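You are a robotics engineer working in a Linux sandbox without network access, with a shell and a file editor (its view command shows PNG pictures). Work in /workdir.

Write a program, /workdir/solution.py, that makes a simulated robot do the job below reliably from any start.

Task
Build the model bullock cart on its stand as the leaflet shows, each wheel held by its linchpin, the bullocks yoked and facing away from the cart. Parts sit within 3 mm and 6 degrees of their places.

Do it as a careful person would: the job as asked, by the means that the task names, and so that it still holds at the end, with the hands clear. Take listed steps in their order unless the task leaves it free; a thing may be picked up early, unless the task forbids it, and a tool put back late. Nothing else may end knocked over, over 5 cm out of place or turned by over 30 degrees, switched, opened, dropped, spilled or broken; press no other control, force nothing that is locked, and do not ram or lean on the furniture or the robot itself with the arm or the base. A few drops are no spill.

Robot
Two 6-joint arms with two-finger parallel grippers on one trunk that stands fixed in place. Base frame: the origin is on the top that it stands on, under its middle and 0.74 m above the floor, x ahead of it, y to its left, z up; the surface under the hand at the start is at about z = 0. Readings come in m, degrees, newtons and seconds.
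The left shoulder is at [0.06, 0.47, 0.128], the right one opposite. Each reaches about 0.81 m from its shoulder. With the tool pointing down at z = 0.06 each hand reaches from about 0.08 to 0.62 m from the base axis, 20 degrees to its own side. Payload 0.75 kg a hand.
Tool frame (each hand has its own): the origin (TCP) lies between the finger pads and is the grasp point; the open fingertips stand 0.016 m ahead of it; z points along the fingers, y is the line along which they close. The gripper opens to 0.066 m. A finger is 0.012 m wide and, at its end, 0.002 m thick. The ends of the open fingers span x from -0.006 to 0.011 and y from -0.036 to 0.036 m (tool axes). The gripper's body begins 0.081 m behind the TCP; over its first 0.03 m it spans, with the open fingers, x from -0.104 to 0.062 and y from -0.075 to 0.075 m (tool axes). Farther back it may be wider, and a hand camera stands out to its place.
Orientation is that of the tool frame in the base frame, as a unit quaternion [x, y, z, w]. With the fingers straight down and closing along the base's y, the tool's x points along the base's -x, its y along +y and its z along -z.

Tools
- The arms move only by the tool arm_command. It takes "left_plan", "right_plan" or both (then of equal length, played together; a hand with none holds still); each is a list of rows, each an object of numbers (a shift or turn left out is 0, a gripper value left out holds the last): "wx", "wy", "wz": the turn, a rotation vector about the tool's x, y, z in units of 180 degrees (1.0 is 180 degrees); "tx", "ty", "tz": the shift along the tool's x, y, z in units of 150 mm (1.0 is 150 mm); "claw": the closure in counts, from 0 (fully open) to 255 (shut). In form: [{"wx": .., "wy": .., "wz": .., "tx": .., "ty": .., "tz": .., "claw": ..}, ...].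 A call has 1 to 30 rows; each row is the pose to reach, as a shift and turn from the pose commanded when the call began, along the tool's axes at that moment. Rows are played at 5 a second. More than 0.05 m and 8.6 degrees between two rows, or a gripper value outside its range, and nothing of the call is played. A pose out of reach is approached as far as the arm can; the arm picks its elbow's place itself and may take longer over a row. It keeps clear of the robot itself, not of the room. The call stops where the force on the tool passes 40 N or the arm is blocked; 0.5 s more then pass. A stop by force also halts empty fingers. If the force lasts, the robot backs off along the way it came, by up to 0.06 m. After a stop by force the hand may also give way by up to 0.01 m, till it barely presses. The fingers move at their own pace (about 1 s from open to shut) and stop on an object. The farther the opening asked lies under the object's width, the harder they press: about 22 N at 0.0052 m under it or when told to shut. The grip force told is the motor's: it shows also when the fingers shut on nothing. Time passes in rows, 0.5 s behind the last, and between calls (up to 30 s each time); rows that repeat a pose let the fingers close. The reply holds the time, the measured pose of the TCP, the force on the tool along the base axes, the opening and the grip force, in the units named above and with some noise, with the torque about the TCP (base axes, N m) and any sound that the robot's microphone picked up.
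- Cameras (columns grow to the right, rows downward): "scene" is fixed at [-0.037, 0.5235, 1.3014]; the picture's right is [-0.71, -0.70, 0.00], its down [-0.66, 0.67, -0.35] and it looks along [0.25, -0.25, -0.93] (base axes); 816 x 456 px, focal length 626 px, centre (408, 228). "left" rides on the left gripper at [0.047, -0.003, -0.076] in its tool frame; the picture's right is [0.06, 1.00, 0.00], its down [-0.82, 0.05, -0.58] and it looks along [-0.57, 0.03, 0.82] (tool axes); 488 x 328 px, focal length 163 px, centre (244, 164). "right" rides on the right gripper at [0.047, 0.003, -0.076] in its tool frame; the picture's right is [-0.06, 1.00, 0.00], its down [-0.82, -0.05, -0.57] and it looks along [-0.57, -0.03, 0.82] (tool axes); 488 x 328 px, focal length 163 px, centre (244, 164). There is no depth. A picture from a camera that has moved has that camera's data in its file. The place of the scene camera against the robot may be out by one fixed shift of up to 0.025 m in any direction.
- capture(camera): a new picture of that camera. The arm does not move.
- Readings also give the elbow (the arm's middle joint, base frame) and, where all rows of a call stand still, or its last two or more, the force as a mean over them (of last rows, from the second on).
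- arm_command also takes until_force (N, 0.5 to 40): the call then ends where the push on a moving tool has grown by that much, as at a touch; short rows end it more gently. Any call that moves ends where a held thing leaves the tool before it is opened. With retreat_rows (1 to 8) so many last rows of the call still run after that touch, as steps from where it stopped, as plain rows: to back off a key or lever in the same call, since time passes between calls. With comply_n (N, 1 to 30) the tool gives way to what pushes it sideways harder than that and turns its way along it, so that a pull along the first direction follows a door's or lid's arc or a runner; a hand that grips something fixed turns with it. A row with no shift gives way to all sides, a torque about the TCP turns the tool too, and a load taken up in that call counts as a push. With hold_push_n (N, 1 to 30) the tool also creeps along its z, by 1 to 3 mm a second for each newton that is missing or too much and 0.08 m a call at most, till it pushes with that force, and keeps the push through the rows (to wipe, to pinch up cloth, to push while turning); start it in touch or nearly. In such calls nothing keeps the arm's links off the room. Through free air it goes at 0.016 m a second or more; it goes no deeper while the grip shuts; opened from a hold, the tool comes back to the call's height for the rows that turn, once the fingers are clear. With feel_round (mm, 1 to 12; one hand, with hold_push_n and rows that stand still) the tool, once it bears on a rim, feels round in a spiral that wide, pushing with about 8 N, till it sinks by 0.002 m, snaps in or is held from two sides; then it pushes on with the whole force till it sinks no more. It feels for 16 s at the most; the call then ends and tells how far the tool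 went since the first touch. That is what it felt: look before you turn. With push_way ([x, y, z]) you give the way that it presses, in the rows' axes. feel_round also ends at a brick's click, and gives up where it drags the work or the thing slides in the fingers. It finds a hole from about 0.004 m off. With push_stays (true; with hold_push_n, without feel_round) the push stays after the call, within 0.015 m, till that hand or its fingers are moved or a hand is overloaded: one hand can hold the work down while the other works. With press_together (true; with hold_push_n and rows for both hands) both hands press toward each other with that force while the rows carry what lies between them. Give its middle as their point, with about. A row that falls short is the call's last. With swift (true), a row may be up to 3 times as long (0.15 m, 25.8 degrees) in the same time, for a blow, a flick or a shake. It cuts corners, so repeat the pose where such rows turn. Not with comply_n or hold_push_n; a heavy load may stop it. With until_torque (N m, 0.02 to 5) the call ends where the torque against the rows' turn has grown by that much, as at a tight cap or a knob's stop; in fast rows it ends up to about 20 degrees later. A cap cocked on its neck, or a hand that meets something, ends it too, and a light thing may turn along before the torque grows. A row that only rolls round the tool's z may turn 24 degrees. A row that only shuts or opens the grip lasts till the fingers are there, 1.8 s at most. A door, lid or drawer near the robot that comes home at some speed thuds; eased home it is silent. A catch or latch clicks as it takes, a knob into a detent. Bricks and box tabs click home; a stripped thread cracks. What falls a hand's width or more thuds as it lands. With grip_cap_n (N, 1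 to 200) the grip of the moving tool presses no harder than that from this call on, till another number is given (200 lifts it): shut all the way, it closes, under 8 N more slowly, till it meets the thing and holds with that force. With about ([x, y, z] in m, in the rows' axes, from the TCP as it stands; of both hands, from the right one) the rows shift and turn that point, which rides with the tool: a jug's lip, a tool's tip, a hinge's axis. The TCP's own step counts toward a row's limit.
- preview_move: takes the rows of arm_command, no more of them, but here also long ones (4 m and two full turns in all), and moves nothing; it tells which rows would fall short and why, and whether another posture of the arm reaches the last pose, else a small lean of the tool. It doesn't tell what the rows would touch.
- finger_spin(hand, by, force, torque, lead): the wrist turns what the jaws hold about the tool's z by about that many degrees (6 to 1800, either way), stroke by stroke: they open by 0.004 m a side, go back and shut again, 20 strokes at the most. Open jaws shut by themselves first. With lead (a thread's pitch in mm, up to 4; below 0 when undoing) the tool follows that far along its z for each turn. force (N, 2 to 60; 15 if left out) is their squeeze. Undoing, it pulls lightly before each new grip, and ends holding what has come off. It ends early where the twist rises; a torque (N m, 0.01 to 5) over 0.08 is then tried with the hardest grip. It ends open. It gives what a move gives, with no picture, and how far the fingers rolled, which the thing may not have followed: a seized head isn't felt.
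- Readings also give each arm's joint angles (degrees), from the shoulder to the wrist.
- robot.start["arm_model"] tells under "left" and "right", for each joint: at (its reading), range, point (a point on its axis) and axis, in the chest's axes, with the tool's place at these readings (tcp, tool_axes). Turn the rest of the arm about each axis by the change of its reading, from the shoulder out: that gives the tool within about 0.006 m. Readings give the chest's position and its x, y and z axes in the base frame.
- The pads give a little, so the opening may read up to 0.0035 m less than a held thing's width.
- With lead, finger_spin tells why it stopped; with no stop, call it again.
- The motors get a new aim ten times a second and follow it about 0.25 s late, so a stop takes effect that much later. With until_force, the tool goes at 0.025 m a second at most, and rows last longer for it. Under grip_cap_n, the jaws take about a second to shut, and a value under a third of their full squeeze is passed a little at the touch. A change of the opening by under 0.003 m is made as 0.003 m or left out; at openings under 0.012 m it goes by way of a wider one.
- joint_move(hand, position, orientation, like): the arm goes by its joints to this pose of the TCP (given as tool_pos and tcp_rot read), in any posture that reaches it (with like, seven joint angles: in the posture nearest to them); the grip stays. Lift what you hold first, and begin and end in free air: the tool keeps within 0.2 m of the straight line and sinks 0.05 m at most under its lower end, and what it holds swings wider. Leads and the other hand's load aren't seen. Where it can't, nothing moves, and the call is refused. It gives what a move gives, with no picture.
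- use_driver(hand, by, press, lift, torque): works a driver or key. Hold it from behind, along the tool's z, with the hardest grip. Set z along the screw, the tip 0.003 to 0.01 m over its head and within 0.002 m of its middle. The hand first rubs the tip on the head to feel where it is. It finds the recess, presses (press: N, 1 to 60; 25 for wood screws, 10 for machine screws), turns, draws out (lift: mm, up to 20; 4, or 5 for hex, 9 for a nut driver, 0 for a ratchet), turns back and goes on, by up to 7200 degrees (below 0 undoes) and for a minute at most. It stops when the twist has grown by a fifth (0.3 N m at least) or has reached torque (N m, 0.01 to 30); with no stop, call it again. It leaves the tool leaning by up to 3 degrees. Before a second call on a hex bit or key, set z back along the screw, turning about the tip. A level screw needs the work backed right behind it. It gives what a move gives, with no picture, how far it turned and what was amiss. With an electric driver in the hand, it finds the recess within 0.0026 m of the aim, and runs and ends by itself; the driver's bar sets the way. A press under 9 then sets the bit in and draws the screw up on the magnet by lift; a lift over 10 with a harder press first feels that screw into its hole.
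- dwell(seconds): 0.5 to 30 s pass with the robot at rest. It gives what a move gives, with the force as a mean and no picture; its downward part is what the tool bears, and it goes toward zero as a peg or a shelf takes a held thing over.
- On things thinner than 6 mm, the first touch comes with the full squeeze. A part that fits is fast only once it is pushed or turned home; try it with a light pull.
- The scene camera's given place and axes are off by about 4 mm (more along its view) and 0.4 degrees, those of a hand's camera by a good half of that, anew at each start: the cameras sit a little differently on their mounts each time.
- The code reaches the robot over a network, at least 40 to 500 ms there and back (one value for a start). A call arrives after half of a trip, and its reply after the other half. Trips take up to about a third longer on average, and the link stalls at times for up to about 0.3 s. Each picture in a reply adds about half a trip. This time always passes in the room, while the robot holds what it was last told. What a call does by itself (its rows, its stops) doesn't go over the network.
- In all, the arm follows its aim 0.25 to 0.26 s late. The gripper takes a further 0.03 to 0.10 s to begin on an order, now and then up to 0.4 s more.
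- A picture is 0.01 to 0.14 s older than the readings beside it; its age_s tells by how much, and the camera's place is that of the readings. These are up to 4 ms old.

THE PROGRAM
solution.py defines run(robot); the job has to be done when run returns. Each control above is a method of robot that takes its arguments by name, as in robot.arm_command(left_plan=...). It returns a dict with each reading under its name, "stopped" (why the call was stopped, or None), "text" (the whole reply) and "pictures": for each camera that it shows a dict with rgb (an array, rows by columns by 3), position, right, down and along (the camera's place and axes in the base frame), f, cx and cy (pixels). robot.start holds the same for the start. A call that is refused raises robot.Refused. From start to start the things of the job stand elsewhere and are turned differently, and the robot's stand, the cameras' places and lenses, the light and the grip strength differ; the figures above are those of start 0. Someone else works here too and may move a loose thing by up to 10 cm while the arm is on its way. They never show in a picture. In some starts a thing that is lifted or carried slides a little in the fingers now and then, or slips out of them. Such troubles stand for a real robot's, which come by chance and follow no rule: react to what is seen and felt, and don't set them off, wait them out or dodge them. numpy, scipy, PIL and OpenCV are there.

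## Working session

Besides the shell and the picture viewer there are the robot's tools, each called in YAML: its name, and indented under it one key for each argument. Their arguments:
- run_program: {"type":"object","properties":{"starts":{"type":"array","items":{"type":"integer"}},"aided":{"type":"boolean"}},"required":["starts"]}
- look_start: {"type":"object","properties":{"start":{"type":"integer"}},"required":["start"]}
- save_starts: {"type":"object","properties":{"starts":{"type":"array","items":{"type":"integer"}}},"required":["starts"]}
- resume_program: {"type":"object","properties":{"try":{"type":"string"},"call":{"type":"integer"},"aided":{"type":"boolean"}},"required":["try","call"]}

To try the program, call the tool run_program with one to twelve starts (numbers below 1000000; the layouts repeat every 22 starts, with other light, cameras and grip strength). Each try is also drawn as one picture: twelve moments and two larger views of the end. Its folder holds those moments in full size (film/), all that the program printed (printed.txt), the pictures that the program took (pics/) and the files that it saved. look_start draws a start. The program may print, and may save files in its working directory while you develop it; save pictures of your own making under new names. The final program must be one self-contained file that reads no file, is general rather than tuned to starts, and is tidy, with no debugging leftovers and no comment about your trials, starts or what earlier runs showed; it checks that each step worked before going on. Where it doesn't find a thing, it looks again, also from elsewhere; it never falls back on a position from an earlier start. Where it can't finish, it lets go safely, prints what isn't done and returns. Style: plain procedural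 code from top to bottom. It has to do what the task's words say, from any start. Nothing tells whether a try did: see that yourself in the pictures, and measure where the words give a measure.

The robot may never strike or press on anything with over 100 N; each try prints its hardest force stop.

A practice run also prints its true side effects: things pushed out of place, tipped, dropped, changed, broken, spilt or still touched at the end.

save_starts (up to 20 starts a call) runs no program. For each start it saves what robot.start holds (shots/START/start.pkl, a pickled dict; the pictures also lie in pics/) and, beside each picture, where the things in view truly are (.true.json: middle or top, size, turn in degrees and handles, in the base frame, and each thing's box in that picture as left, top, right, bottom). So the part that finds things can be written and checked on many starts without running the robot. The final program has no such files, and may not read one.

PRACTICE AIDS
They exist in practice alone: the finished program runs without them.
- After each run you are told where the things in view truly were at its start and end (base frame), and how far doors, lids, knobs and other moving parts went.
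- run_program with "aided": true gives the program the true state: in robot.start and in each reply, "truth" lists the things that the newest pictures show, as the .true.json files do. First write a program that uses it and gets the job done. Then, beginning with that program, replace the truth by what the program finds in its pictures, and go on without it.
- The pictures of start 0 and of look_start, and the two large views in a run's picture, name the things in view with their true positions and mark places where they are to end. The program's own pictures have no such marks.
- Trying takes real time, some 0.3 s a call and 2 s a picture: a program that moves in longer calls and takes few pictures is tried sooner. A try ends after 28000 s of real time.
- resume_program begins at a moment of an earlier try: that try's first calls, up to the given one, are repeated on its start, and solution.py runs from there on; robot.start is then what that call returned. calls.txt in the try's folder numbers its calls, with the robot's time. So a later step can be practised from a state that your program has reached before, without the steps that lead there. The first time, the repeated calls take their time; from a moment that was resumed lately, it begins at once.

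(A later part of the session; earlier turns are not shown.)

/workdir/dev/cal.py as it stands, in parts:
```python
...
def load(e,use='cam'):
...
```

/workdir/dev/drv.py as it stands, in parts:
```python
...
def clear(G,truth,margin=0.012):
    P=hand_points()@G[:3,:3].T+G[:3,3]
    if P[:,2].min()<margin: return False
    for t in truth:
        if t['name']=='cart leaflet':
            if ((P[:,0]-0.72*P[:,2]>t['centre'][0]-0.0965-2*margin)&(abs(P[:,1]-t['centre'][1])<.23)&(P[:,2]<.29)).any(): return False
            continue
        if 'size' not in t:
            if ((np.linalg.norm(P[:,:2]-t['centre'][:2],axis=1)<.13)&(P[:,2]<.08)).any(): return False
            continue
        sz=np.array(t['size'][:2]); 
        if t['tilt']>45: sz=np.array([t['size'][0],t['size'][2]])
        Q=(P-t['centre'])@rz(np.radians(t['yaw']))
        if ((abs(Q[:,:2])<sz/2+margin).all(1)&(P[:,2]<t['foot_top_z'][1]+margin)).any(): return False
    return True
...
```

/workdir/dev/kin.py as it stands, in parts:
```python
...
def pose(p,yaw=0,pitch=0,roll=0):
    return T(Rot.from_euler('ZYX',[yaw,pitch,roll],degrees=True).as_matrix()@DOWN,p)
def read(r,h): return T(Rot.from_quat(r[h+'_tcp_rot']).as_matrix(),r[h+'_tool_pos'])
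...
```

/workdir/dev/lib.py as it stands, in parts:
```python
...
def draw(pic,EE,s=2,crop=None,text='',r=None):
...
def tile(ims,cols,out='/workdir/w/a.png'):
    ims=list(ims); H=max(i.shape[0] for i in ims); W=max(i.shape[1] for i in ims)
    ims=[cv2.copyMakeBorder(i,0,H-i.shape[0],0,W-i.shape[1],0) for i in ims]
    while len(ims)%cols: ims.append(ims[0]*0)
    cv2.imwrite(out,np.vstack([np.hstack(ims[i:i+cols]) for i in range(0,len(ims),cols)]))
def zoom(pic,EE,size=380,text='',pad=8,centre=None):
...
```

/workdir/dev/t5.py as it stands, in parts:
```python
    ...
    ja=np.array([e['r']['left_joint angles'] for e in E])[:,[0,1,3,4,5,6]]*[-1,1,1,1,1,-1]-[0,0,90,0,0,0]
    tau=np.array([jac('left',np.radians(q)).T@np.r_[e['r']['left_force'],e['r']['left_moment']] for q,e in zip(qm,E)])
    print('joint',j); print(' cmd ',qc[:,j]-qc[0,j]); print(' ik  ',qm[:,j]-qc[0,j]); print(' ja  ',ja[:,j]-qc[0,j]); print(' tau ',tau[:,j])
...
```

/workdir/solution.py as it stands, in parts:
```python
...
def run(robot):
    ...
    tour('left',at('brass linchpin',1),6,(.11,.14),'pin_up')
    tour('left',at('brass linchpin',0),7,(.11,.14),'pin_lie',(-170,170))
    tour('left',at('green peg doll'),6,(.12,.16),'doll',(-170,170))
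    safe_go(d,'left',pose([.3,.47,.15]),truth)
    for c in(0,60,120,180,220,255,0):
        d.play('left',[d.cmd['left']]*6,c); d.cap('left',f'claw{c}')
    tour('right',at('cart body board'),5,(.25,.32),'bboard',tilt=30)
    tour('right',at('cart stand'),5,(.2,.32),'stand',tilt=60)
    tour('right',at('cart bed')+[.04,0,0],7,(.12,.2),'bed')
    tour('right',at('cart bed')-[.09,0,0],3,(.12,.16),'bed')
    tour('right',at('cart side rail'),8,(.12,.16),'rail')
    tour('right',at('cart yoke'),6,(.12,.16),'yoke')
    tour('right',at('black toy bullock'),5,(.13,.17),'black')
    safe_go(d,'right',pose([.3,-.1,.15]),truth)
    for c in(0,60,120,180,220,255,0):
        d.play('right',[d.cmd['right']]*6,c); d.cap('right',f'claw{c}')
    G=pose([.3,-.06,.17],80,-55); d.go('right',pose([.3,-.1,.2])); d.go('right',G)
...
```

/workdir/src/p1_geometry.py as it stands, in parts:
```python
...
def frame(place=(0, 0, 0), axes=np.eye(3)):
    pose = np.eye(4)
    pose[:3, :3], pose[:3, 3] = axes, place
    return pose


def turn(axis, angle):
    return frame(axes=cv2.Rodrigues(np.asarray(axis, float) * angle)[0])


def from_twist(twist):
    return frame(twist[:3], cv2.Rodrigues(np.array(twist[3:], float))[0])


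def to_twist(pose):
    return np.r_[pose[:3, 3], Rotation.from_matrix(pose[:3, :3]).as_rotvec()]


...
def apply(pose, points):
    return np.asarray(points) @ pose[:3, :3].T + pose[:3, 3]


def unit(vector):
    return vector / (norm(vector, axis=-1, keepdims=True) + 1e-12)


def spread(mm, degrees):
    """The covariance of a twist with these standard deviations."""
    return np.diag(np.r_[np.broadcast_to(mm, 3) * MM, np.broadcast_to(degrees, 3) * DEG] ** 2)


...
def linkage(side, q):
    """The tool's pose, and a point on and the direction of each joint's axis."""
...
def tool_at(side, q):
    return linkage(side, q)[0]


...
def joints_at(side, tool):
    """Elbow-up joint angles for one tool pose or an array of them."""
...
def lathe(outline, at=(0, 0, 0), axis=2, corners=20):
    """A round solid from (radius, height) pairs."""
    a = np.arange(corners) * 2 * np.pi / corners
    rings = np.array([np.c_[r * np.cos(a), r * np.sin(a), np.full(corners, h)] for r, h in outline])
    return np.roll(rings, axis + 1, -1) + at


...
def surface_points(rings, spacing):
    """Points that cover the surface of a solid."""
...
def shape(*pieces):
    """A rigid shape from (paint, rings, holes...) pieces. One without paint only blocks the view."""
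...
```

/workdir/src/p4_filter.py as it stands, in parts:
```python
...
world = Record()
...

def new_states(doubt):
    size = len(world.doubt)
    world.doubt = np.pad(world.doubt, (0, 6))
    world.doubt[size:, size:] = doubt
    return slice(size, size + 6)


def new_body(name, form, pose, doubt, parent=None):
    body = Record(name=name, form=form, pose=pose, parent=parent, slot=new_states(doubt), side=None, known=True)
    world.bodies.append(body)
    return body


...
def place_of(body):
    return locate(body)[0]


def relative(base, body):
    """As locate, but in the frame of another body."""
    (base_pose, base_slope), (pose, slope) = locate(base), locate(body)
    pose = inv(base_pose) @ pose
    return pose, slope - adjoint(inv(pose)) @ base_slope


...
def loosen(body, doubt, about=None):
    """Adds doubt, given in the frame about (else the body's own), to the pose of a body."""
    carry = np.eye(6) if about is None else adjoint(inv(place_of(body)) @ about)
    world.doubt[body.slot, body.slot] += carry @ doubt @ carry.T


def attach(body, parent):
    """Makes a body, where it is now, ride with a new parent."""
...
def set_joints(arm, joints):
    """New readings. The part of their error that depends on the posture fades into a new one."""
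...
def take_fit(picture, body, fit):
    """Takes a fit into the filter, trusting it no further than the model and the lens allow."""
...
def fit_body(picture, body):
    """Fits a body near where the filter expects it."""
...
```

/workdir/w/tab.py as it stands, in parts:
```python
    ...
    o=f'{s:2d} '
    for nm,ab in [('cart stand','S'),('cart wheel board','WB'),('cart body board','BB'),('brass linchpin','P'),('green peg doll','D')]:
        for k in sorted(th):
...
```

View /workdir/w/a.png

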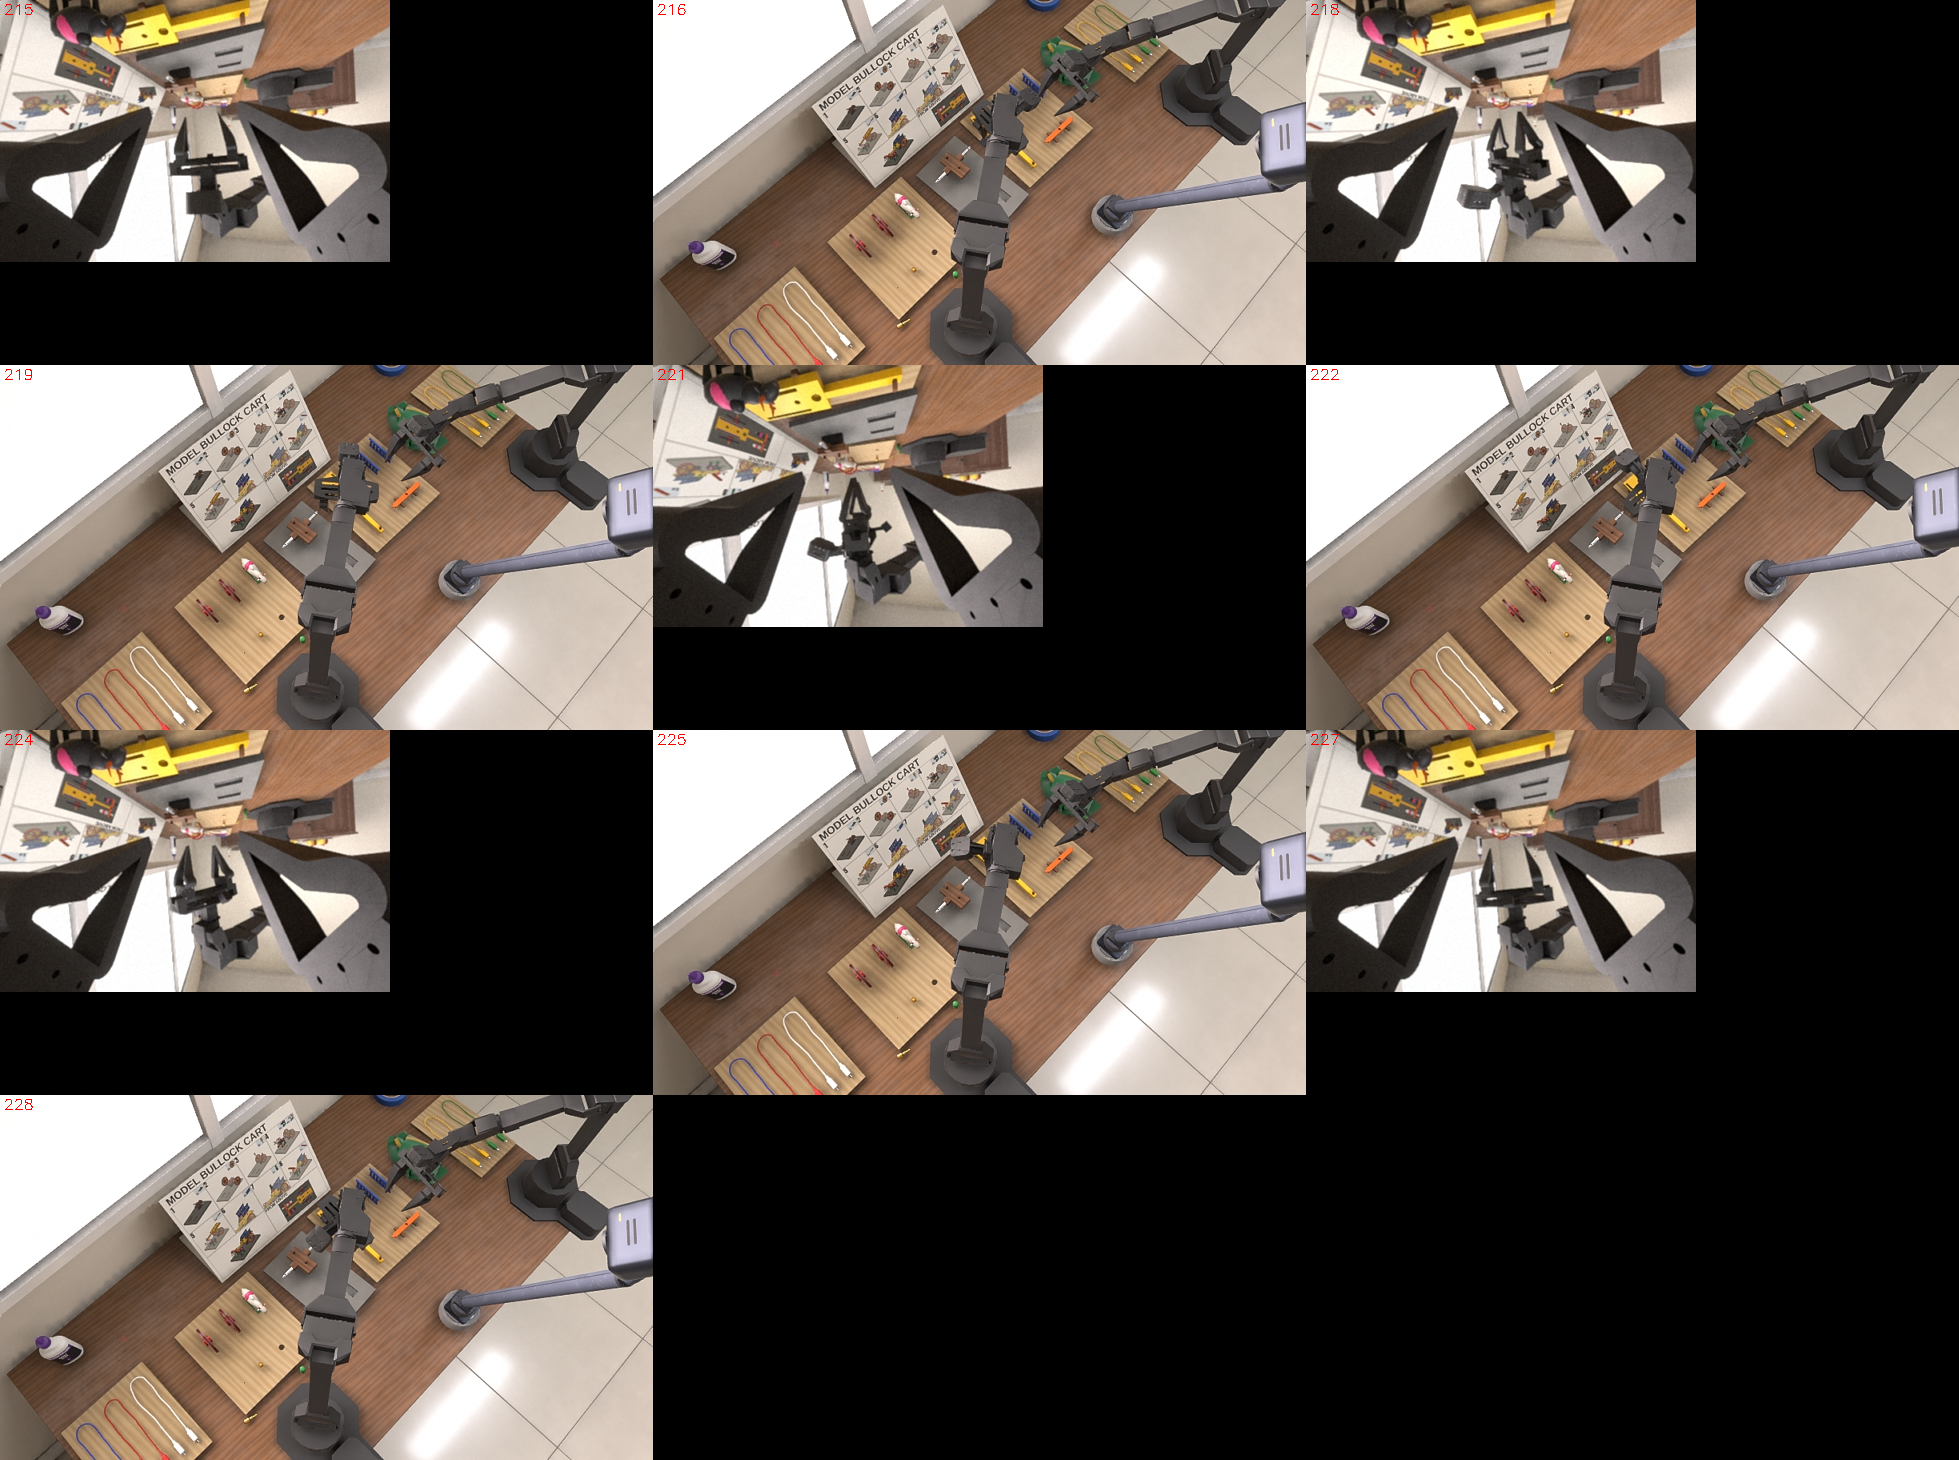

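```bash
cd /workdir; cat > src/p2_shapes.py <<'E'


# ---------------------------------------------------------------- shapes (millimetres)
# The stand's frame is the cart's: x points from the axle to the bullocks and y to the cart's left.

SIDES = (1, -1)
AXLE_X, AXLE_Z, PIN_Y = -65, 58, 60
PEGS_X = (-88, -45)


def peg(x, radius, foot, top):
    return "brown", lathe([(radius, foot), (radius, top - 2), (radius - 1, top)], (x, 0, 0))


def spindle(side):
    outline = [(5, 34 * side), (5, 65 * side), (2.6, 70 * side)]
    return "steel", lathe(outline, (AXLE_X, 0, AXLE_Z), axis=1, corners=12)


STAND = shape(
    ("grey", box(-135, 135, -80, 80, 2, 16), *[box(41.4, 102.6, 20.4 * s, 43.6 * s, 8, 16) for s in SIDES]),
    ("black", box(-90, -30, -7.2, 7.2, 16, 50)),
    ("brown", box(-100, -20, -18, 18, 50, 68)),
    ("brown", box(-73, -57, -34, 34, 50, 67)),
    *[spindle(s) for s in SIDES], *[peg(x, 3.8, 68, 79.5) for x in PEGS_X])
BOARD = shape(("pine", box(-140, 140, -130, 130, 0, 14)))
LEAFLET = shape(("white", apply(turn(Y, 35.8 * DEG), box(-2, 0, -210, 210, 0, 326))))
WHEEL = shape(
    ("red", lathe([(40, -4), (40, 4)], corners=48), lathe([(33, -4), (33, 4)], corners=48)),
    ("", lathe([(32, -1.5), (32, 1.5)])),
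    ("red", lathe([(10.4, -10), (10.4, 10)]), lathe([(5.4, -10), (5.4, 10)])))
PIN = shape(
    ("brass", lathe([(0.5, 0), (1.2, 2.5), (1.2, 12.5)])),
    ("brass", lathe([(2.8, 12.5), (2.8, 19.8)])),
    ("brass", lathe([(2.9, 19.8), (5.9, 22.8), (5.9, 34), (2.7, 37)])))
DOLL = shape(
    ("green", lathe([(5, 0), (7, 1.7), (7, 24), (5.6, 30.8)])),
    ("skin", egg((0, 0, 34.4), (6.7, 6.7, 6.7), 90)),
    ("green", egg((0, 0, 37.2), (4.2, 6.6, 6.6), 90)))
YOKE = shape(
    ("orange", box(-6.5, 6.5, -50, 50, 0, 10), lathe([(3.9, 0), (3.9, 10)])),
    *[("orange", egg((0, 50.5 * s, 5), (5.5, 5.5, 5.5))) for s in SIDES])
BED = shape(
    ("yellow", box(-125, 0, -28, 28, 0, 12), *[box(-117.5, -32.5, 19 * s, 25 * s, 4, 12) for s in SIDES],
     *[lathe([(4.3, 0), (4.3, 12)], (x, 0, 0)) for x in PEGS_X], lathe([(7.5, 4), (7.5, 12)], (-14, 0, 0))),
    ("yellow", box(-1, 106, -6, 6, 0, 12)),
    peg(97.2, 3.3, 12, 26))
RAIL = shape(
    ("blue", box(-46, 46, -2.5, 2.5, 37, 43)),
    ("blue", box(-42, 42, -2.5, 2.5, 0, 13)),
    *[("blue", box(x - 2.5, x + 2.5, -2, 2, 13, 37)) for x in np.linspace(-38.2, 38.2, 7)])


def bullock(coat):
    pieces = [("green", box(-30, 30, -11, 11, 0, 10)),
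              ("pink", egg((-7.7, 0, 52.3), (14.4, 12.8, 16))),
              (coat, egg((-3.8, 0, 52.3), (32.2, 12.7, 16.3))),
              (coat, egg((4.2, 0, 69.6), (7.9, 5.9, 8))),
              (coat, egg((24.4, 0, 59.8), (15, 7.6, 11.7), -20)),
              (coat, egg((45.1, 0, 64.5), (11.8, 7.2, 7.8), 34))]
    for s in SIDES:
        pieces += [(coat, rod((x, 6 * s, 10), (x, 6 * s, 46), 2.7, 4.2)) for x in (-24, 17.2)]
        pieces += [(coat, egg((40, 9.6 * s, 66.4), (1.6, 3.6, 2.5))),
                   ("orange", rod((41, 4 * s, 68), (41.4, 8 * s, 78), 2.2, 1.8)),
                   ("orange", rod((41.4, 8 * s, 78), (41.5, 8 * s, 86), 1.8, 1))]
    return shape(*pieces)


# The hand, in the tool's frame. The middle of a fingertip's edge is at TIP.
TIP = np.array([3.7, 0, 15.7])


def finger_ring(z, outer=None):
    back = TIP[2] - z
    near, far, inner, outer = -1.4 - 0.36 * back, 8.9 + 0.19 * back, 0.1 * back - 0.1, outer or 0.8 + 0.48 * back
    return [(near, inner, z), (far, inner, z), (far, outer, z), (near, outer, z)]


FINGER_END = np.array([finger_ring(TIP[2]), finger_ring(-25)])
FINGER_ROOT = [np.array([finger_ring(-25), finger_ring(-42, 25), finger_ring(-58, 25)]),
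               lathe([(10, 7.3), (10, 26.5)], (16, 0, -50.5), axis=1, corners=12), box(-19, 18.5, 7.6, 26, -81, -57)]
PALM = [box(-25, 20, -78, 78, -103, -74), box(-105, -25, -22, 22, -135, -88), box(-32, 32, -32, 32, -200, -103)]
CAMERA_BOX = box(20, 60, -12, 12, -111, -74)
ARM_BASE = [lathe([(108, 0), (108, 8)]), lathe([(65, 8), (65, 100)])]


def hand_shape(gap):
    pieces = [("black", FINGER_END)] + [("", rings) for rings in FINGER_ROOT]
    fingers = [(paint, (rings + Y * gap / 2 / MM) * (1, s, 1)) for s in SIDES for paint, rings in pieces]
    return shape(*fingers, *[("", rings) for rings in PALM])


def balls(solids, spacing, radius):
    """Balls (x, y, z, radius) in metres that cover some solids."""
    points = np.vstack([surface_points(rings, spacing) for rings in solids])
    return np.c_[points, np.full(len(points), radius)] * MM


FINGER_BALLS = np.vstack([balls([np.array([finger_ring(TIP[2]), finger_ring(0)])], 3, 0),
                          balls([np.array([finger_ring(0), finger_ring(-25)])], 5, 1.5), balls(FINGER_ROOT, 12, 5)])
PALM_BALLS = balls(PALM + [CAMERA_BOX], 20, 10)


def hand_balls(gap):
    finger = FINGER_BALLS + (0, gap / 2, 0, 0)
    return np.vstack([finger, finger * (1, -1, 1, 1), PALM_BALLS])


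def skin(form):
    """Balls that cover a shape, closer together on its small solids."""
    return np.vstack([balls([solid.rings / MM], np.clip(solid.radius / MM / 12, 2.5, 8), 0) for solid in form.solids])
E
cat > src/p5_motion.py <<'E'


# ---------------------------------------------------------------- room and reach

LOWEST = np.array([-165, -95, -58, -165, 14, -168]) * DEG
HIGHEST = np.array([165, 64, 83, 165, 120, 168]) * DEG
ROOMY = 25 * MM


def strain(arm, tools):
    """A cost for each tool pose that grows near the arm's limits and is infinite beyond them."""
    q = joints_at(arm.side, tools) - arm.offsets
    slack = np.minimum(q - LOWEST, HIGHEST - q)
    wrist = tools[..., :3, 3] - HAND_LENGTH * tools[..., :3, 2]
    at_mast = (wrist[..., 0] < 0.17) & (abs(wrist[..., 1]) < 0.23)
    cost = 0.5 * np.exp(-np.maximum(slack, 0) / (10 * DEG)).sum(-1) + 0.15 * q[..., 3] ** 2
    return np.where((slack < 0).any(-1) | at_mast, np.inf, cost)


def moved(pose, cover):
    return np.c_[apply(pose, cover[:, :3]), cover[:, 3]]


def link_balls(side, q):
    """Balls along the upper arm and the forearm."""
    points = linkage(side, q)[1]
    middles = np.vstack([np.linspace(points[1], points[2], 9)[3:], np.linspace(points[2], points[4], 9)])
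    return np.c_[middles, np.full(len(middles), 38 * MM)]


def load_balls(arm, gap=None):
    """Balls that cover the hand and what it holds, in the tool's frame."""
    hand = hand_balls(arm.gap if gap is None else gap)
    return np.vstack([hand, moved(arm.held.pose, arm.held.cover)]) if arm.held else hand


def obstacles(but=None, arm=None):
    """A search tree over the things that no hand holds, the arms' bases and, if given, an arm."""
    covers = [moved(place_of(body), body.cover) for body in world.things
              if body.known and body is not but and body.parent not in world.arms]
    covers += [moved(frame(shoulder * (1, 1, 0)), balls(ARM_BASE, 10, 0)) for shoulder in SHOULDER.values()]
    points = [cover[:, :3] for cover in covers]
    if arm:
        links = link_balls(arm.side, arm.joints + arm.offsets)
        shell = surface_points(egg((0, 0, 0), (38, 38, 38)), 15) * MM
        points += [moved(place_of(arm), load_balls(arm))[:, :3], (links[:, None, :3] + shell).reshape(-1, 3)]
    return cKDTree(np.vstack(points), balanced_tree=False, compact_nodes=False)


def room(tree, poses, cover, floor=0.0):
    """The clearance, up to ROOMY, that some balls have from the obstacles and the table at each pose."""
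    points = cover[:, :3] @ poses[..., :3, :3].swapaxes(-1, -2) + poses[..., None, :3, 3]
    apart = tree.query(points, distance_upper_bound=ROOMY + cover[:, 3].max())[0]
    return np.minimum((np.minimum(apart, points[..., 2] - floor) - cover[:, 3]).min(-1), ROOMY)


# ---------------------------------------------------------------- moving an arm
# A soft joint rests DROOP off its command and trails it by SLACK. It stops at the same place
# again only if it arrives the same way, so fine moves end with a run-up of every joint.

DROOP = np.array([0, 0.9, 0.5, 0, 0, 0]) * DEG
SLACK = np.array([0.12, 0.62, 0.35, 0.18, 0.25, 0.14]) * DEG
RUN_UP = np.array([0.8, 1.6, 1.2, 1.4, 1.4, 1.4]) * DEG
FULL_GAP = 66 * MM


class Setback(Exception):
    """A step that did not work out and may be tried again."""


def take_readings(reply):
    for arm in world.arms:
        axes = Rotation.from_quat(reply[arm.side + "_tcp_rot"]).as_matrix()
        joints = joints_at(arm.side, frame(reply[arm.side + "_tool_pos"], axes))
        if abs(joints - arm.joints).max() > 0:
            set_joints(arm, joints)
        arm.gap = max(reply[arm.side + "_finger_gap"], 0)
        arm.form = hand_shape(arm.gap)


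def play(arm, path, gap=None, **options):
    """Commands a row for each set of joint angles. Tells whether they were all played."""
    claw = {} if gap is None else {"claw": int(np.clip(round(255 * (1 - gap / FULL_GAP)), 0, 255))}
    for first in range(0, len(path), 30):
        piece, back = path[first:first + 30], inv(tool_at(arm.side, arm.command))
        twists = [to_twist(back @ tool_at(arm.side, q)) / np.repeat([0.15, np.pi], 3) for q in piece]
        rows = [dict(zip(("tx", "ty", "tz", "wx", "wy", "wz"), twist.tolist()), **claw) for twist in twists]
        reply = world.robot.arm_command(**{arm.side + "_plan": rows}, **options)
        take_readings(reply)
        arm.command = piece[-1]
        if reply["stopped"] or "out of reach" in reply["text"]:
            arm.command = arm.joints - DROOP
            return False
    return True


def set_gap(arm, gap, **options):
    play(arm, [arm.command] * 3, gap, **options)


def readings_for(arm, tool):
    """The joint readings at which the tool truly has this pose."""
    return joints_at(arm.side, tool @ inv(arm.pose)) - arm.offsets


def tools_along(arm, path):
    return np.array([tool_at(arm.side, q + arm.offsets) for q in path])


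def steps_between(arm, start, end, length, angle):
    """Joint angles from start (left out) to end, in tool steps of about this length and angle at most."""
    tools = tools_along(arm, np.linspace(start, end, 9))
    steps = np.array([to_twist(inv(a) @ b) for a, b in zip(tools, tools[1:])])
    count = 8 * max(norm(steps[:, :3], axis=1).max() / length, norm(steps[:, 3:], axis=1).max() / angle)
    return list(np.linspace(start, end, int(count) + 2)[1:])


def route_is_clear(arm, tree, corners):
    """Whether a path keeps clear; near its ends it may be as tight as they are."""
    path = [corners[0]] + [q for a, b in zip(corners, corners[1:]) for q in steps_between(arm, a, b, 0.015, 5 * DEG)]
    tools = tools_along(arm, path)
    if np.isinf(strain(arm, tools[1:])).sum() > 2:
        return False
    clear = room(tree, tools, load_balls(arm))
    from_ends = norm(tools[:, None, :3, 3] - tools[[0, -1], :3, 3], axis=2)
    if (clear < np.minimum((0.8 * clear[[0, -1]] - 1.5 * MM + 0.15 * from_ends).min(1), 18 * MM)).any():
        return False
    links = np.vstack([link_balls(arm.side, q + arm.offsets) for q in path[1::3]])
    return room(tree, frame(), links) > 0


def travel(arm, tool):
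    """Goes to a pose round the obstacles, to within the joints' slack."""
    tree, chance = obstacles(arm=arm.other), np.random.default_rng(0)
    here, goal = place_of(arm), readings_for(arm, tool)
    for attempt in range(60):
        corners = [arm.joints]
        for end in (here, tool)[:2 * (attempt > 0)]:
            aside = chance.normal(size=3) * 0.03 * (attempt > 8) - end[:3, 2] * 0.04 * (attempt % 2 == 0)
            corners.append(readings_for(arm, frame(aside + Z * 0.035 * (attempt % 9 + 1) / 2) @ end))
        if attempt > 20:
            corners.insert(2, readings_for(arm, arm.home) + chance.normal(size=6) * 0.15)
        if route_is_clear(arm, tree, corners + [goal]):
            break
    else:
        raise Setback("no clear way for the %s arm" % arm.side)
    path = [arm.command]
    for corner in corners[1:] + [goal]:
        path += steps_between(arm, path[-1], corner - DROOP, 0.03 if arm.held else 0.04, 7.5 * DEG)
        path.append(path[-1])
    if not play(arm, path[1:]):
        raise Setback("the %s arm was stopped on its way" % arm.side)
    # Rows are relative, so a command that has drifted from the readings is taken afresh from them.
    drift = arm.joints - DROOP - arm.command
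    arm.command = arm.command + np.where(abs(drift) > SLACK + 0.8 * DEG, drift, 0)


def command_for(arm, readings, ways):
    """The command at which the joints stop at these readings when they arrive in these directions."""
    return readings - DROOP + ways * SLACK - arm.miss


def settle(arm, goal, ways, tolerance, point=TIP * MM):
    """Runs up to the goal readings until a point of the hand is within the tolerance of its place."""
    for attempt in range(7):
        aim = command_for(arm, goal, ways)
        path = [aim - ways * RUN_UP * part for part in (1, 1, 0.5, 0, 0)]
        if not play(arm, steps_between(arm, arm.command, path[0], 0.02, 6 * DEG)[:-1] + path):
            raise Setback("the %s arm was stopped near its goal" % arm.side)
        arm.miss = arm.miss + (arm.joints - goal) / (1 + 0.5 * attempt)
        off = apply(tool_at(arm.side, arm.joints), point) - apply(tool_at(arm.side, goal), point)
        if norm(off) < tolerance * (1 + 0.15 * attempt):
            break
    return off
E
python3 - <<'E'
import re
s=open('/workdir/src/p4_filter.py').read()
s=s.replace('''    body = Record(name=name, form=form, pose=pose, parent=parent, slot=new_states(doubt), side=None, known=True)
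''','''    body = Body(name=name, form=form, pose=pose, parent=parent, slot=new_states(doubt), side=None, known=True)
''').replace('''def new_states(doubt):''','''class Body(Record):
    """A record that equals only itself."""
    __eq__, __hash__ = object.__eq__, object.__hash__


def new_states(doubt):''')
open('/workdir/src/p4_filter.py','w').write(s)
E
cd dev; python3 -c "
from lib import *
print(len(FINGER_BALLS),len(PALM_BALLS),[len(skin(f)) for f in (STAND,BOARD,LEAFLET,WHEEL,PIN,DOLL,YOKE,BED,RAIL,bullock('white'))])
t=time.time();hand_shape(.02);print(time.time()-t)
"
```

```text
419 308 [5640, 3950, 3212, 3326, 199, 598, 558, 1309, 1226, 4209]
0.005311489105224609
```

```bash
cd /workdir; python3 - <<'E'
s=open('src/p5_motion.py').read()
s=s[:s.index('def settle(')]+'''def line_between(arm, start, end, step=5 * MM):
    """Joint readings along a straight line of tool poses. Joints that would hardly turn are kept still."""
    twist = to_twist(inv(start) @ end)
    parts = np.linspace(0, 1, int(max(norm(twist[:3]) / step, norm(twist[3:]) / (3 * DEG))) + 2)
    line = np.array([readings_for(arm, start @ from_twist(twist * part)) for part in parts])
    return np.where(np.ptp(line, axis=0) < 0.2 * DEG, line[-1], line)


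def ways_along(line):
    return np.where(line[-1] - line[-2] < -1e-6, -1, 1)


def follow(arm, line, **options):
    """Moves along a line of readings, with the slack of each joint taken up first."""
    commands = command_for(arm, line, ways_along(line))
    return play(arm, list(commands) + [commands[-1]], **options)


def settle(arm, line, tolerance, point=TIP * MM, ways=None):
    """Runs up along a line of readings, and again, until a point of the hand ends within the tolerance."""
    ways = ways_along(line) if ways is None else ways
    for attempt in range(7):
        aims = list(command_for(arm, line, ways))
        path = [aims[0] - ways * RUN_UP * part for part in (1, 1, 0.5)] + aims + aims[-1:]
        back = steps_between(arm, arm.command, aims[0] - ways * 2 * SLACK, 0.015, 6 * DEG)
        if not play(arm, back + path):
            raise Setback("the %s arm was stopped near its goal" % arm.side)
        off = apply(tool_at(arm.side, arm.joints), point) - apply(tool_at(arm.side, line[-1]), point)
        note("settle", attempt, off / MM, (arm.joints - line[-1]) / DEG)
        arm.miss = np.clip(arm.miss + (arm.joints - line[-1]) / (1 + 0.5 * attempt), -2 * DEG, 2 * DEG)
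        if norm(off) < tolerance * (1 + 0.15 * attempt):
            break
'''
open('src/p5_motion.py','w').write(s)
E
cat > src/p6_looking.py <<'E'


# ---------------------------------------------------------------- looking

MOUNTS = {"left": from_twist([0.04705, -0.0027, -0.0752, -0.48996, -0.46076, 1.45931]),
          "right": from_twist([0.04705, 0.0028, -0.0766, -0.46829, -0.49793, 1.57509])}
CLEAR_RAY = unit(np.array([-0.2, 0, 1]))


def upright(x, y, z, heading=0):
    """A tool pose with the fingers down."""
    return frame((x, y, z)) @ turn(Z, heading * DEG) @ turn(Y, np.pi)


def set_up(robot):
    world.robot, world.doubt, world.bodies, world.things, world.arms = robot, np.zeros((0, 0)), [], [], []
    for side, s in zip(SHOULDER, SIDES):
        arm = new_body(side, None, frame(), WOBBLE)
        arm.side, arm.held, arm.home = side, None, upright(0.27, 0.42 * s, 0.2)
        arm.joints, arm.offsets, arm.miss = np.zeros((3, 6))
        arm.offset_slot = new_states(np.diag((np.array([1.5, 1, 1, 4, 1.2, 1.5]) * DEG) ** 2))
        arm.camera = new_body(side + " camera", None, MOUNTS[side], spread(2, 0.3), arm)
        world.arms.append(arm)
    take_readings(robot.start)
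    for arm, other in zip(world.arms, world.arms[::-1]):
        arm.other, arm.command = other, arm.joints - DROOP
        arm.lens = as_picture(arm, robot.start["pictures"][arm.side])


def new_thing(name, form):
    body = new_body(name, form, frame(), spread(1, 1))
    body.known, body.cover = False, skin(form)
    world.things.append(body)
    return body


def put(body, pose, doubt):
    """Forgets where a thing was and takes it to be at this pose, with a doubt given in the base's axes."""
    world.doubt[body.slot], world.doubt[:, body.slot] = 0, 0
    body.pose, body.parent, body.known = pose, None, True
    loosen(body, doubt, frame(apply(pose, body.form.middle)))


def as_picture(arm, shot):
    rgb = shot["rgb"].astype(np.float32)
    return Record(arm=arm, rgb=rgb, light=(rgb / 255) ** 2.2, paints={}, f=shot["f"],
                  centre=np.array([shot["cx"], shot["cy"]]) - 0.5)


def take_picture(arm):
    return as_picture(arm, world.robot.capture(camera=arm.side)["pictures"][arm.side])


def see(picture, body):
    """Fits a body in a picture and, if the picture bears the fit out, takes it in."""
    fit = fit_body(picture, body)
    good = bool(fit) and fit.count >= 15 and fit.support > 0.5 and fit.surprise < 60
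    log_fit(picture, body, fit, good)
    if good:
        take_fit(picture, body, fit)
    return good


def look(arm, *bodies):
    """Takes a picture and fits the landmarks and then the bodies. Tells whether those were all seen."""
    picture = take_picture(arm)
    for body in world.landmarks:
        if body.known and body not in bodies:
            see(picture, body)
    return all([see(picture, body) for body in bodies])


def views_of(arm, point, distances, steepest=0, flattest=75):
    """Tool poses, the easiest first, from which the camera looks past the fingers at a point."""
    chance, count = np.random.default_rng(len(world.doubt) + int(1e4 * abs(arm.joints).sum())), 1500
    angles = np.c_[chance.uniform(0, 360, count), 180 - chance.uniform(steepest, flattest, count),
                   chance.uniform(0, 360, count)]
    tools = np.tile(frame(), (count, 1, 1))
    tools[:, :3, :3] = Rotation.from_euler("ZYZ", angles, degrees=True).as_matrix()
    seen_at = arm.camera.pose[:3, 3] + CLEAR_RAY * chance.uniform(*distances, (count, 1))
    tools[:, :3, 3] = point - (tools[:, :3, :3] @ seen_at[..., None])[..., 0]
    costs = strain(arm, tools) + 0.25 * abs(joints_at(arm.side, tools) - arm.joints).max(1)
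    order = np.argsort(costs)[:min(150, np.isfinite(costs).sum())]
    order = order[room(obstacles(arm=arm.other), tools[order], load_balls(arm), 0.02) > 16 * MM]
    return tools[order], costs[order]


def view_gain(arm, tool, body):
    """How much a picture from this pose would tell of a body, beyond what is known."""
    view = inv(tool @ arm.camera.pose)
    blockers = [(arm.form, inv(arm.camera.pose))]
    blockers += [(other.form, view @ place_of(other)) for other in world.things + [arm.other]
                 if other.known and other is not body]
    slope = outline(arm.lens, body.form, view @ place_of(body), blockers, 3).slope
    doubt = world.doubt[body.slot, body.slot] + spread(0.05, 0.05)
    return np.linalg.slogdet(np.eye(6) + 4 * doubt @ slope.T @ slope)[1]


def go_to_view(arm, body, point=None, distances=(0.12, 0.2)):
    """Brings an empty hand's camera to where it learns most about a body."""
    point = apply(place_of(body), body.form.middle) if point is None else point
    tools, costs = views_of(arm, point, distances, 15, 85)
    tools, costs = tools[:40], costs[:40]
    merits = np.array([view_gain(arm, tool, body) for tool in tools]) - 2 * costs
    for k in np.argsort(-merits)[:3]:
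        try:
            travel(arm, tools[k])
            return True
        except Setback:
            pass
    return False
E
cat > dev/harness.py <<'E'
"""development only: logging, truth"""
from lib import *
import lib,os
LOG=[]; T0=time.time(); NPIC=[0]; TRUTH={}
np.set_printoptions(precision=2,suppress=True,linewidth=200)
OUT=open('notes.txt','w') if os.getcwd().startswith('/workdir/runs') else sys.stdout
def note(*a):
    OUT.write(f'[{Rob.calls}] '+' '.join(f'{x:.2f}' if isinstance(x,float) else str(x) for x in a)+'\n'); OUT.flush()
def say(*a): note(*a); print(f'[{Rob.calls}]',*[f'{x:.2f}' if isinstance(x,float) else x for x in a])
class Rob:
    calls=0
    def __init__(s,robot): s.r=robot; s.start=robot.start; s.Refused=robot.Refused; s.keep(robot.start)
    def keep(s,r):
        if r.get('truth'):
            s.truth=r['truth']
            for t in r['truth']: TRUTH.setdefault(t['name'],[]).append(t)
    def __getattr__(s,n):
        if n.startswith('__'): raise AttributeError(n)
        def f(**kw):
            r=getattr(s.r,n)(**kw); Rob.calls+=1; s.keep(r)
            if n!='capture': s.last=r
            if r.get('stopped') or 'out of reach' in r.get('text',''): note('!!',n,r.get('stopped'),r['text'][:260].replace('\n',' '))
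            return r
        return f
def state():
    return dict(doubt=world.doubt.copy(),bodies={b.name:dict(pose=b.pose.copy(),parent=b.parent and b.parent.name,known=b.known,**({k:np.copy(getattr(b,k)) for k in('joints','offsets','miss','command','gap')} if b.side else {}),
        held=b.held.name if b.side and b.held else None,extra={k:v for k,v in vars(b).items() if k in('done','width','tries')}) for b in world.bodies})
def restore(S):
    world.doubt=S['doubt'].copy(); N={b.name:b for b in world.bodies}
    for n,d in S['bodies'].items():
        b=N[n]; b.pose=d['pose'].copy(); b.parent=N.get(d['parent']); b.known=d['known']; vars(b).update(d.get('extra',{}))
        if b.side:
            for k in('joints','offsets','miss','command'): setattr(b,k,d[k].copy())
            b.gap=float(d['gap']); b.form=hand_shape(b.gap); b.held=N.get(d['held'])
def checkpoint(tag=''):
    pickle.dump(state(),open(f'cp{Rob.calls}.pkl','wb')); note('CHECKPOINT',Rob.calls,tag)
_take=lib.take_picture
def take_picture(arm):
    p=_take(arm); p.n=len(LOG)
    LOG.append(dict(call=Rob.calls,side=arm.side,rgb=p.rgb.astype(np.uint8),f=p.f,centre=p.centre,state=state(),fits=[],truth=getattr(world.robot,'truth',None)))
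    return p
def log_fit(p,body,fit,good):
    if not hasattr(p,'n'): return
    if fit:
        LOG[p.n]['fits'].append(Record(name=body.name,uv=fit.edges.uv.astype(np.float32),good=fit.edges.good,ok=good,text=f'{body.name} n{fit.count} s{fit.support:.2f} c{fit.colour:.2f} x{getattr(fit,"surprise",0):.0f}',pose=fit.pose))
        if body not in world.landmarks or (not good and fit.count>60): note(f' pic{p.n}',p.arm.side[0],LOG[p.n]['fits'][-1].text,'' if good else 'REJECT')
    elif body not in world.landmarks: note(f' pic{p.n}',p.arm.side[0],body.name,'not in view')
def save(): pickle.dump(LOG,open('log.pkl','wb'))
lib.note=note; lib.log_fit=log_fit; lib.take_picture=take_picture
def Rz(d): return turn(Z,d*DEG)
def truth_pose(t):
    n=t['name']; c=np.array(t['centre']); y=t.get('yaw',0); up=t.get('tilt',0)<45; f=t.get('foot_top_z',[0])[0]
    at=lambda R,mid:frame(c-R[:3,:3]@np.array(mid)*MM)@R
    if n=='cart stand': return frame(c*[1,1,0])@Rz(y-90)
    if 'board' in n: return frame(c*[1,1,0])@Rz(y+90)
    if n=='cart leaflet': return frame((c[0]-.0965,c[1],0))@Rz(y+90)
    if n=='cart wheel': return at(Rz(y)@turn(X,np.pi/2) if not up else Rz(y),(0,0,0))
    if n=='brass linchpin': return at(Rz(y) if up else Rz(y)@turn(X,np.pi/2),(0,0,18.5))
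    if 'doll' in n: return at(Rz(y),(0,0,20.7))
    if 'bullock' in n: return at(Rz(y-90),(10,0,42.7))
    if n=='cart bed': return at(Rz(y-90),(-9.5,0,13))
    if 'rail' in n: return at(Rz(y+90),(0,0,21.5))
    if 'yoke' in n: return at(Rz(y+90),(0,0,5))
E
cat > w/v.py <<'E'
# v.py run idx,idx,a-b [size] [cols] [name to zoom on|-] 
import sys; sys.path.insert(0,'/workdir/dev')
from lib import *
run=sorted(glob.glob(f'/workdir/runs/{sys.argv[1]}*'))[-1]; L=pickle.load(open(run+'/log.pkl','rb'))
I=[]
for s in sys.argv[2].split(','):
    I+=list(range(int(s.split('-')[0]),int(s.split('-')[1])+1)) if '-' in s else [int(s)]
size=float(sys.argv[3]) if len(sys.argv)>3 else 1; cols=int(sys.argv[4]) if len(sys.argv)>4 else 3; name=sys.argv[5] if len(sys.argv)>5 else '-'; bare=len(sys.argv)>6
ims=[]
for i in I:
    if i>=len(L): continue
    e=L[i]; p=Record(rgb=e['rgb']); F=e['fits']
    if name=='-': ims.append(draw(p,[] if bare else F,size,text=f"{i} {e['side'][0]} "+' '.join(f.name[:6]+('' if f.ok else '!') for f in F)))
    else:
        C=[f for f in F if name in f.name]
        if C: ims.append(zoom(p,[] if bare else F,int(size),f"{i} {e['side'][0]} "+C[-1].text,pad=22,centre=C[-1:]))
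tile(ims,cols)
E
python3 - <<'E'
import pickle
s=pickle.load(open('/workdir/shots/0/start.pkl','rb'))
import json
for c in('left','right','scene'):
    for t in json.load(open(f'/workdir/shots/0/pics/000_{c}.true.json'))['things']:
        if 'doll' in t['name'] or 'pin' in t['name']: print(c,t)
E
```

```text
left {'name': 'brass linchpin', 'centre': [0.191, 0.578, 0.006], 'size': [0.012, 0.012, 0.037], 'yaw': 168.0, 'tilt': 90, 'foot_top_z': [0.0, 0.012]}
left {'name': 'brass linchpin', 'centre': [0.265, 0.47, 0.023], 'size': [0.012, 0.012, 0.037], 'yaw': -90.0, 'tilt': 0, 'foot_top_z': [0.004, 0.041]}
right {'name': 'brass linchpin', 'centre': [0.191, 0.578, 0.006], 'size': [0.012, 0.012, 0.037], 'yaw': 168.0, 'tilt': 90, 'foot_top_z': [0.0, 0.012]}
right {'name': 'brass linchpin', 'centre': [0.265, 0.47, 0.023], 'size': [0.012, 0.012, 0.037], 'yaw': -90.0, 'tilt': 0, 'foot_top_z': [0.004, 0.041]}
scene {'name': 'brass linchpin', 'centre': [0.191, 0.578, 0.006], 'size': [0.012, 0.012, 0.037], 'yaw': 168.0, 'tilt': 90, 'foot_top_z': [0.0, 0.012], 'box': [304, 399, 321, 411]}
scene {'name': 'brass linchpin', 'centre': [0.265, 0.47, 0.023], 'size': [0.012, 0.012, 0.037], 'yaw': -90.0, 'tilt': 0, 'foot_top_z': [0.004, 0.041], 'box': [323, 334, 329, 341]}
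```

```bash
cd /workdir; python3 - <<'E'
s=open('src/p5_motion.py').read()
a=s.index('def room('); b=s.index('# ---------------------------------------------------------------- moving an arm')
s=s[:a]+'''def clearances(tree, poses, cover, floor=0.0):
    """How far, up to ROOMY, each of some balls is from the obstacles and the table at each pose."""
    points = cover[:, :3] @ poses[..., :3, :3].swapaxes(-1, -2) + poses[..., None, :3, 3]
    apart = tree.query(points, distance_upper_bound=ROOMY + cover[:, 3].max())[0]
    return np.minimum(np.minimum(apart, points[..., 2] - floor) - cover[:, 3], ROOMY)


def room(tree, poses, cover, floor=0.0):
    return clearances(tree, poses, cover, floor).min(-1)


'''+s[b:]
open('src/p5_motion.py','w').write(s)
E
cat > src/p7_planning.py <<'E'


# ---------------------------------------------------------------- the parts and how they may be held


def grips(point, closing, toward, width, leans, depth, cost=0.0):
    """Ways to pinch a point, so far behind the fingertips, with the tool leaning about the closing line."""
    found = []
    for lean, s in itertools.product(leans, SIDES):
        ahead = apply(turn(closing, lean * DEG), toward)
        axes = np.c_[np.cross(s * closing, ahead), s * closing, ahead]
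        tool = frame(np.array(point) * MM, axes) @ frame((depth * Z - TIP) * MM)
        found.append(Record(tool=tool, width=width * MM, cost=cost))
    return found


def opening(grip):
    return min(grip.width + 14 * MM, FULL_GAP)


ROUND = [turn(Z, angle * DEG) for angle in range(0, 360, 15)]
HALF_TURN = [frame(), turn(Z, np.pi)]
LEANS = range(-60, 61, 15)

KINDS = {
    "wheel": Record(
        twins=ROUND + [turn(Y, np.pi) @ spin for spin in ROUND], foot=(0, 0, 0), depth=36, lead=5,
        grips=grips((0, 36.5, 0), Z, -Y, 8, [0], 8)),
    "pin": Record(
        twins=ROUND, foot=(0, 0, 0), depth=12.5, lead=3,
        grips=grips((0, 0, 29), Y, -Z, 11.5, [0, 15, 30], 5) + grips((0, 0, 29), Y, -Z, 11.5, [45, 55], 2.5, 0.5)
        + grips((0, 0, 30), Y, -Z, 11.5, [70, 90], 3, 0.3) + grips((0, 0, 14), Y, -Z, 5.5, [90, 110], 3.5, 0.5)),
    "bullock": Record(
        twins=[frame()], foot=(0, 0, 0), depth=8, lead=2,
        grips=grips((-8, 0, 52), Y, -Z, 25.5, LEANS, 6)),
    "bed": Record(
        twins=[frame()], foot=(-66, 0, 0), depth=11.5, lead=3,
        grips=grips((-14, 0, 7), Y, -Z, 56, LEANS, 5)),
    "rail": Record(
        twins=HALF_TURN, foot=(0, 0, 0), depth=8, lead=2,
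        grips=grips((0, 0, 40), Y, -Z, 5, LEANS, 8) + grips((28, 0, 40), Y, -Z, 5, LEANS, 8, 0.5)),
    "doll": Record(
        twins=ROUND, foot=(0, 0, 0), depth=8, lead=3,
        grips=grips((0, 0, 21), Y, -Z, 14, [0, 15, 30, 45, 60], 4)),
    "yoke": Record(
        twins=HALF_TURN + [frame((0, 0, 0.01)) @ turn(axis, np.pi) for axis in (X, Y)], foot=(0, 0, 0), depth=14, lead=3,
        grips=grips((0, 0, 6), X, -Z, 13, [0, 15, 30, 45], 4) + grips((0, 25, 6), X, -Z, 13, LEANS, 4, 0.5)),
}


# ---------------------------------------------------------------- planning


def crowding(clear, least):
    """A cost for balls that are close to something; infinite if one is closer than least."""
    cost = np.log1p(np.exp(-np.maximum(clear, 0) / (1.5 * MM)).sum(-1) / 4)
    return np.where(clear.min(-1) < least, np.inf, cost)


def reach_costs(arm, tree, poses, grip, gap, way):
    """For each pose of a part, what it costs to have the hand there and to leave along a way."""
    tools = poses @ grip.tool
    lean = 1 + tools[:, 2, 2]
    costs = np.maximum(strain(arm, tools), strain(arm, frame(way) @ tools)) + lean + grip.cost
    best = np.argsort(costs)[:min(16, np.isfinite(costs).sum())]
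    costs[np.setdiff1d(np.arange(len(costs)), best)] = np.inf
    for part in (0, 0.2, 0.5, 1):
        best = best[np.isfinite(costs[best])]
        clear = clearances(tree, frame(way * part) @ tools[best], hand_balls(gap))
        costs[best] += crowding(clear, 0.5 * MM if part == 0 else 1.2 * MM) * (1 if part == 0 else 0.4)
    return costs
E
cat > solution.py <<'E'
import sys; sys.path.insert(0,'/workdir/dev')
from harness import *
def init_truth(robot):
    set_up(robot); T=list(robot.start['truth']); B={}
    forms={'cart stand':STAND,'cart wheel board':BOARD,'cart body board':BOARD,'cart leaflet':LEAFLET,'cart wheel':WHEEL,'brass linchpin':PIN,'white toy bullock':bullock('white'),'black toy bullock':bullock('black'),'cart bed':BED,'cart side rail':RAIL,'green peg doll':DOLL,'cart yoke':YOKE}
    for t in sorted(T,key=lambda t:-t['centre'][1]):
        if t['name'] in forms:
            n=t['name'].replace('cart ','').replace('brass linch','').replace('toy ','').replace('side ','').replace('green peg ',''); n+='2'*(n in B)
            b=B[n]=new_thing(n,forms[t['name']]); put(b,truth_pose(t),spread((2,2,.3),(.05,.05,1)) if n in('stand','wheel board','body board') else spread(1.5,1.5))
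    B['doll']=new_thing('doll',DOLL); put(B['doll'],frame((.182,.403,0)),spread(2,1))
    world.landmarks=[B['stand'],B['wheel board'],B['body board']]
    return B
def calib():
    for a,pts in zip(world.arms,([(.33,.2,.02),(.35,.42,.02),(.3,.3,.02),(.35,.1,.02)],[(.35,-.04,.02),(.35,.12,.02),(.3,-.1,.02)])):
        see(take_picture(a),a)
        travel(a.other,a.other.home)
        for p in pts:
            V,c=views_of(a,np.array(p),(.22,.3),10,45); travel(a,V[min(5,len(V)-1)]); look(a)
        set_gap(a,.02); see(take_picture(a),a); set_gap(a,.066)
        say(a.side,a.offsets/DEG,to_twist(inv(MOUNTS[a.side])@a.camera.pose)*U6)
def rel(a,b,G=frame()):
    T,S=relative(a,b); return to_twist(inv(G)@T)*U6,np.sqrt(np.diag(S@world.doubt@S.T))*U6
def run(robot):
  try:
    robot=Rob(robot); B=init_truth(robot); L,R=world.arms; calib(); travel(R,R.home); checkpoint('calibrated')
    st=B['stand']
    for part,side,depth in((B['wheel2'],-1,8),(B['wheel'],1,22)):
        kind=KINDS['wheel']; grip=grips((0,36.5,0),Z,-Y,8,[0],depth)[0]
        go_to_view(L,part); look(L,part); go_to_view(L,part); look(L,part)
        poses=place_of(part)@np.array(kind.twins); c=reach_costs(L,obstacles(),poses,grip,.03,Z*.03); k=c.argmin(); say('pick',c.min())
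        G=kind.twins[k]@grip.tool; tool=lambda:place_of(part)@G; up=frame(Z*(.012+depth*MM))
        set_gap(L,.03); travel(L,up@tool()); look(L,part)
        settle(L,line_between(L,up@tool(),tool()),.8*MM); look(L,part); say('at grasp',*rel(part,L,G))
        set_gap(L,0); r=robot.last; say('gap',r['left_finger_gap'],r['left_finger_force'])
        loosen(part,spread(.5,1)); look(L,part); say('shut',*rel(part,L,G))
        attach(part,L); L.held=part; t=place_of(L)
        follow(L,line_between(L,t,frame(Z*.03)@t)); loosen(part,spread(.7,1.5)); look(L,part); say('lifted',*rel(part,L,G),robot.last['left_finger_gap'])
        goal=frame(np.array([AXLE_X,44.5*side,AXLE_Z])*MM)@turn(X,np.pi/2); out=place_of(st)[:3,1]*side
        held=Record(tool=inv(part.pose),width=.008,cost=0); poses=place_of(st)@goal@np.array(kind.twins)
        c=reach_costs(L,obstacles(),poses,held,.02,out*.05); goal=goal@kind.twins[c.argmin()]; say('place',c.min(),(poses[c.argmin()]@held.tool)[:3,:3].T.ravel())
        at=lambda d:place_of(st)@frame(Y*side*d*MM)@goal@inv(part.pose)
        travel(L,at(52)); loosen(part,spread(.3,.7)); look(L,part)
        if go_to_view(R,part): look(R,part)
        say('standoff',*rel(st,part,goal)); checkpoint('standoff')
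        hub=part.pose[:3,3]
        for i in range(2):
            settle(L,line_between(L,at(52),at(38.5),3*MM),.35*MM,hub); look(L,part); look(R,part); say('hover',*rel(st,part,goal))
        checkpoint('hover'); s0=place_of(st)
        for d0,d1 in((38.5,26),(26,12),(12,0)):
            follow(L,line_between(L,at(d0),at(d1),2.5*MM)); loosen(part,spread(1,2)); loosen(st,spread((1,1,0),(0,0,.5))); look(L,part); look(R,part)
            say('in',d1,rel(st,part,goal)[0],'hand',rel(part,L,G)[0],'stand',to_twist(inv(s0)@place_of(st))*U6,robot.last['left_force'])
        attach(part,st); L.held=None; set_gap(L,.02); t=place_of(L); follow(L,line_between(L,t,frame(Z*.04)@t)); loosen(part,spread(1,2)); look(L,part); look(R,part); say('released',*rel(st,part,goal))
        travel(R,R.home); checkpoint('placed')
  finally: save()
E
cd dev && python3 -c "import harness"
```

```text
(no output)
```

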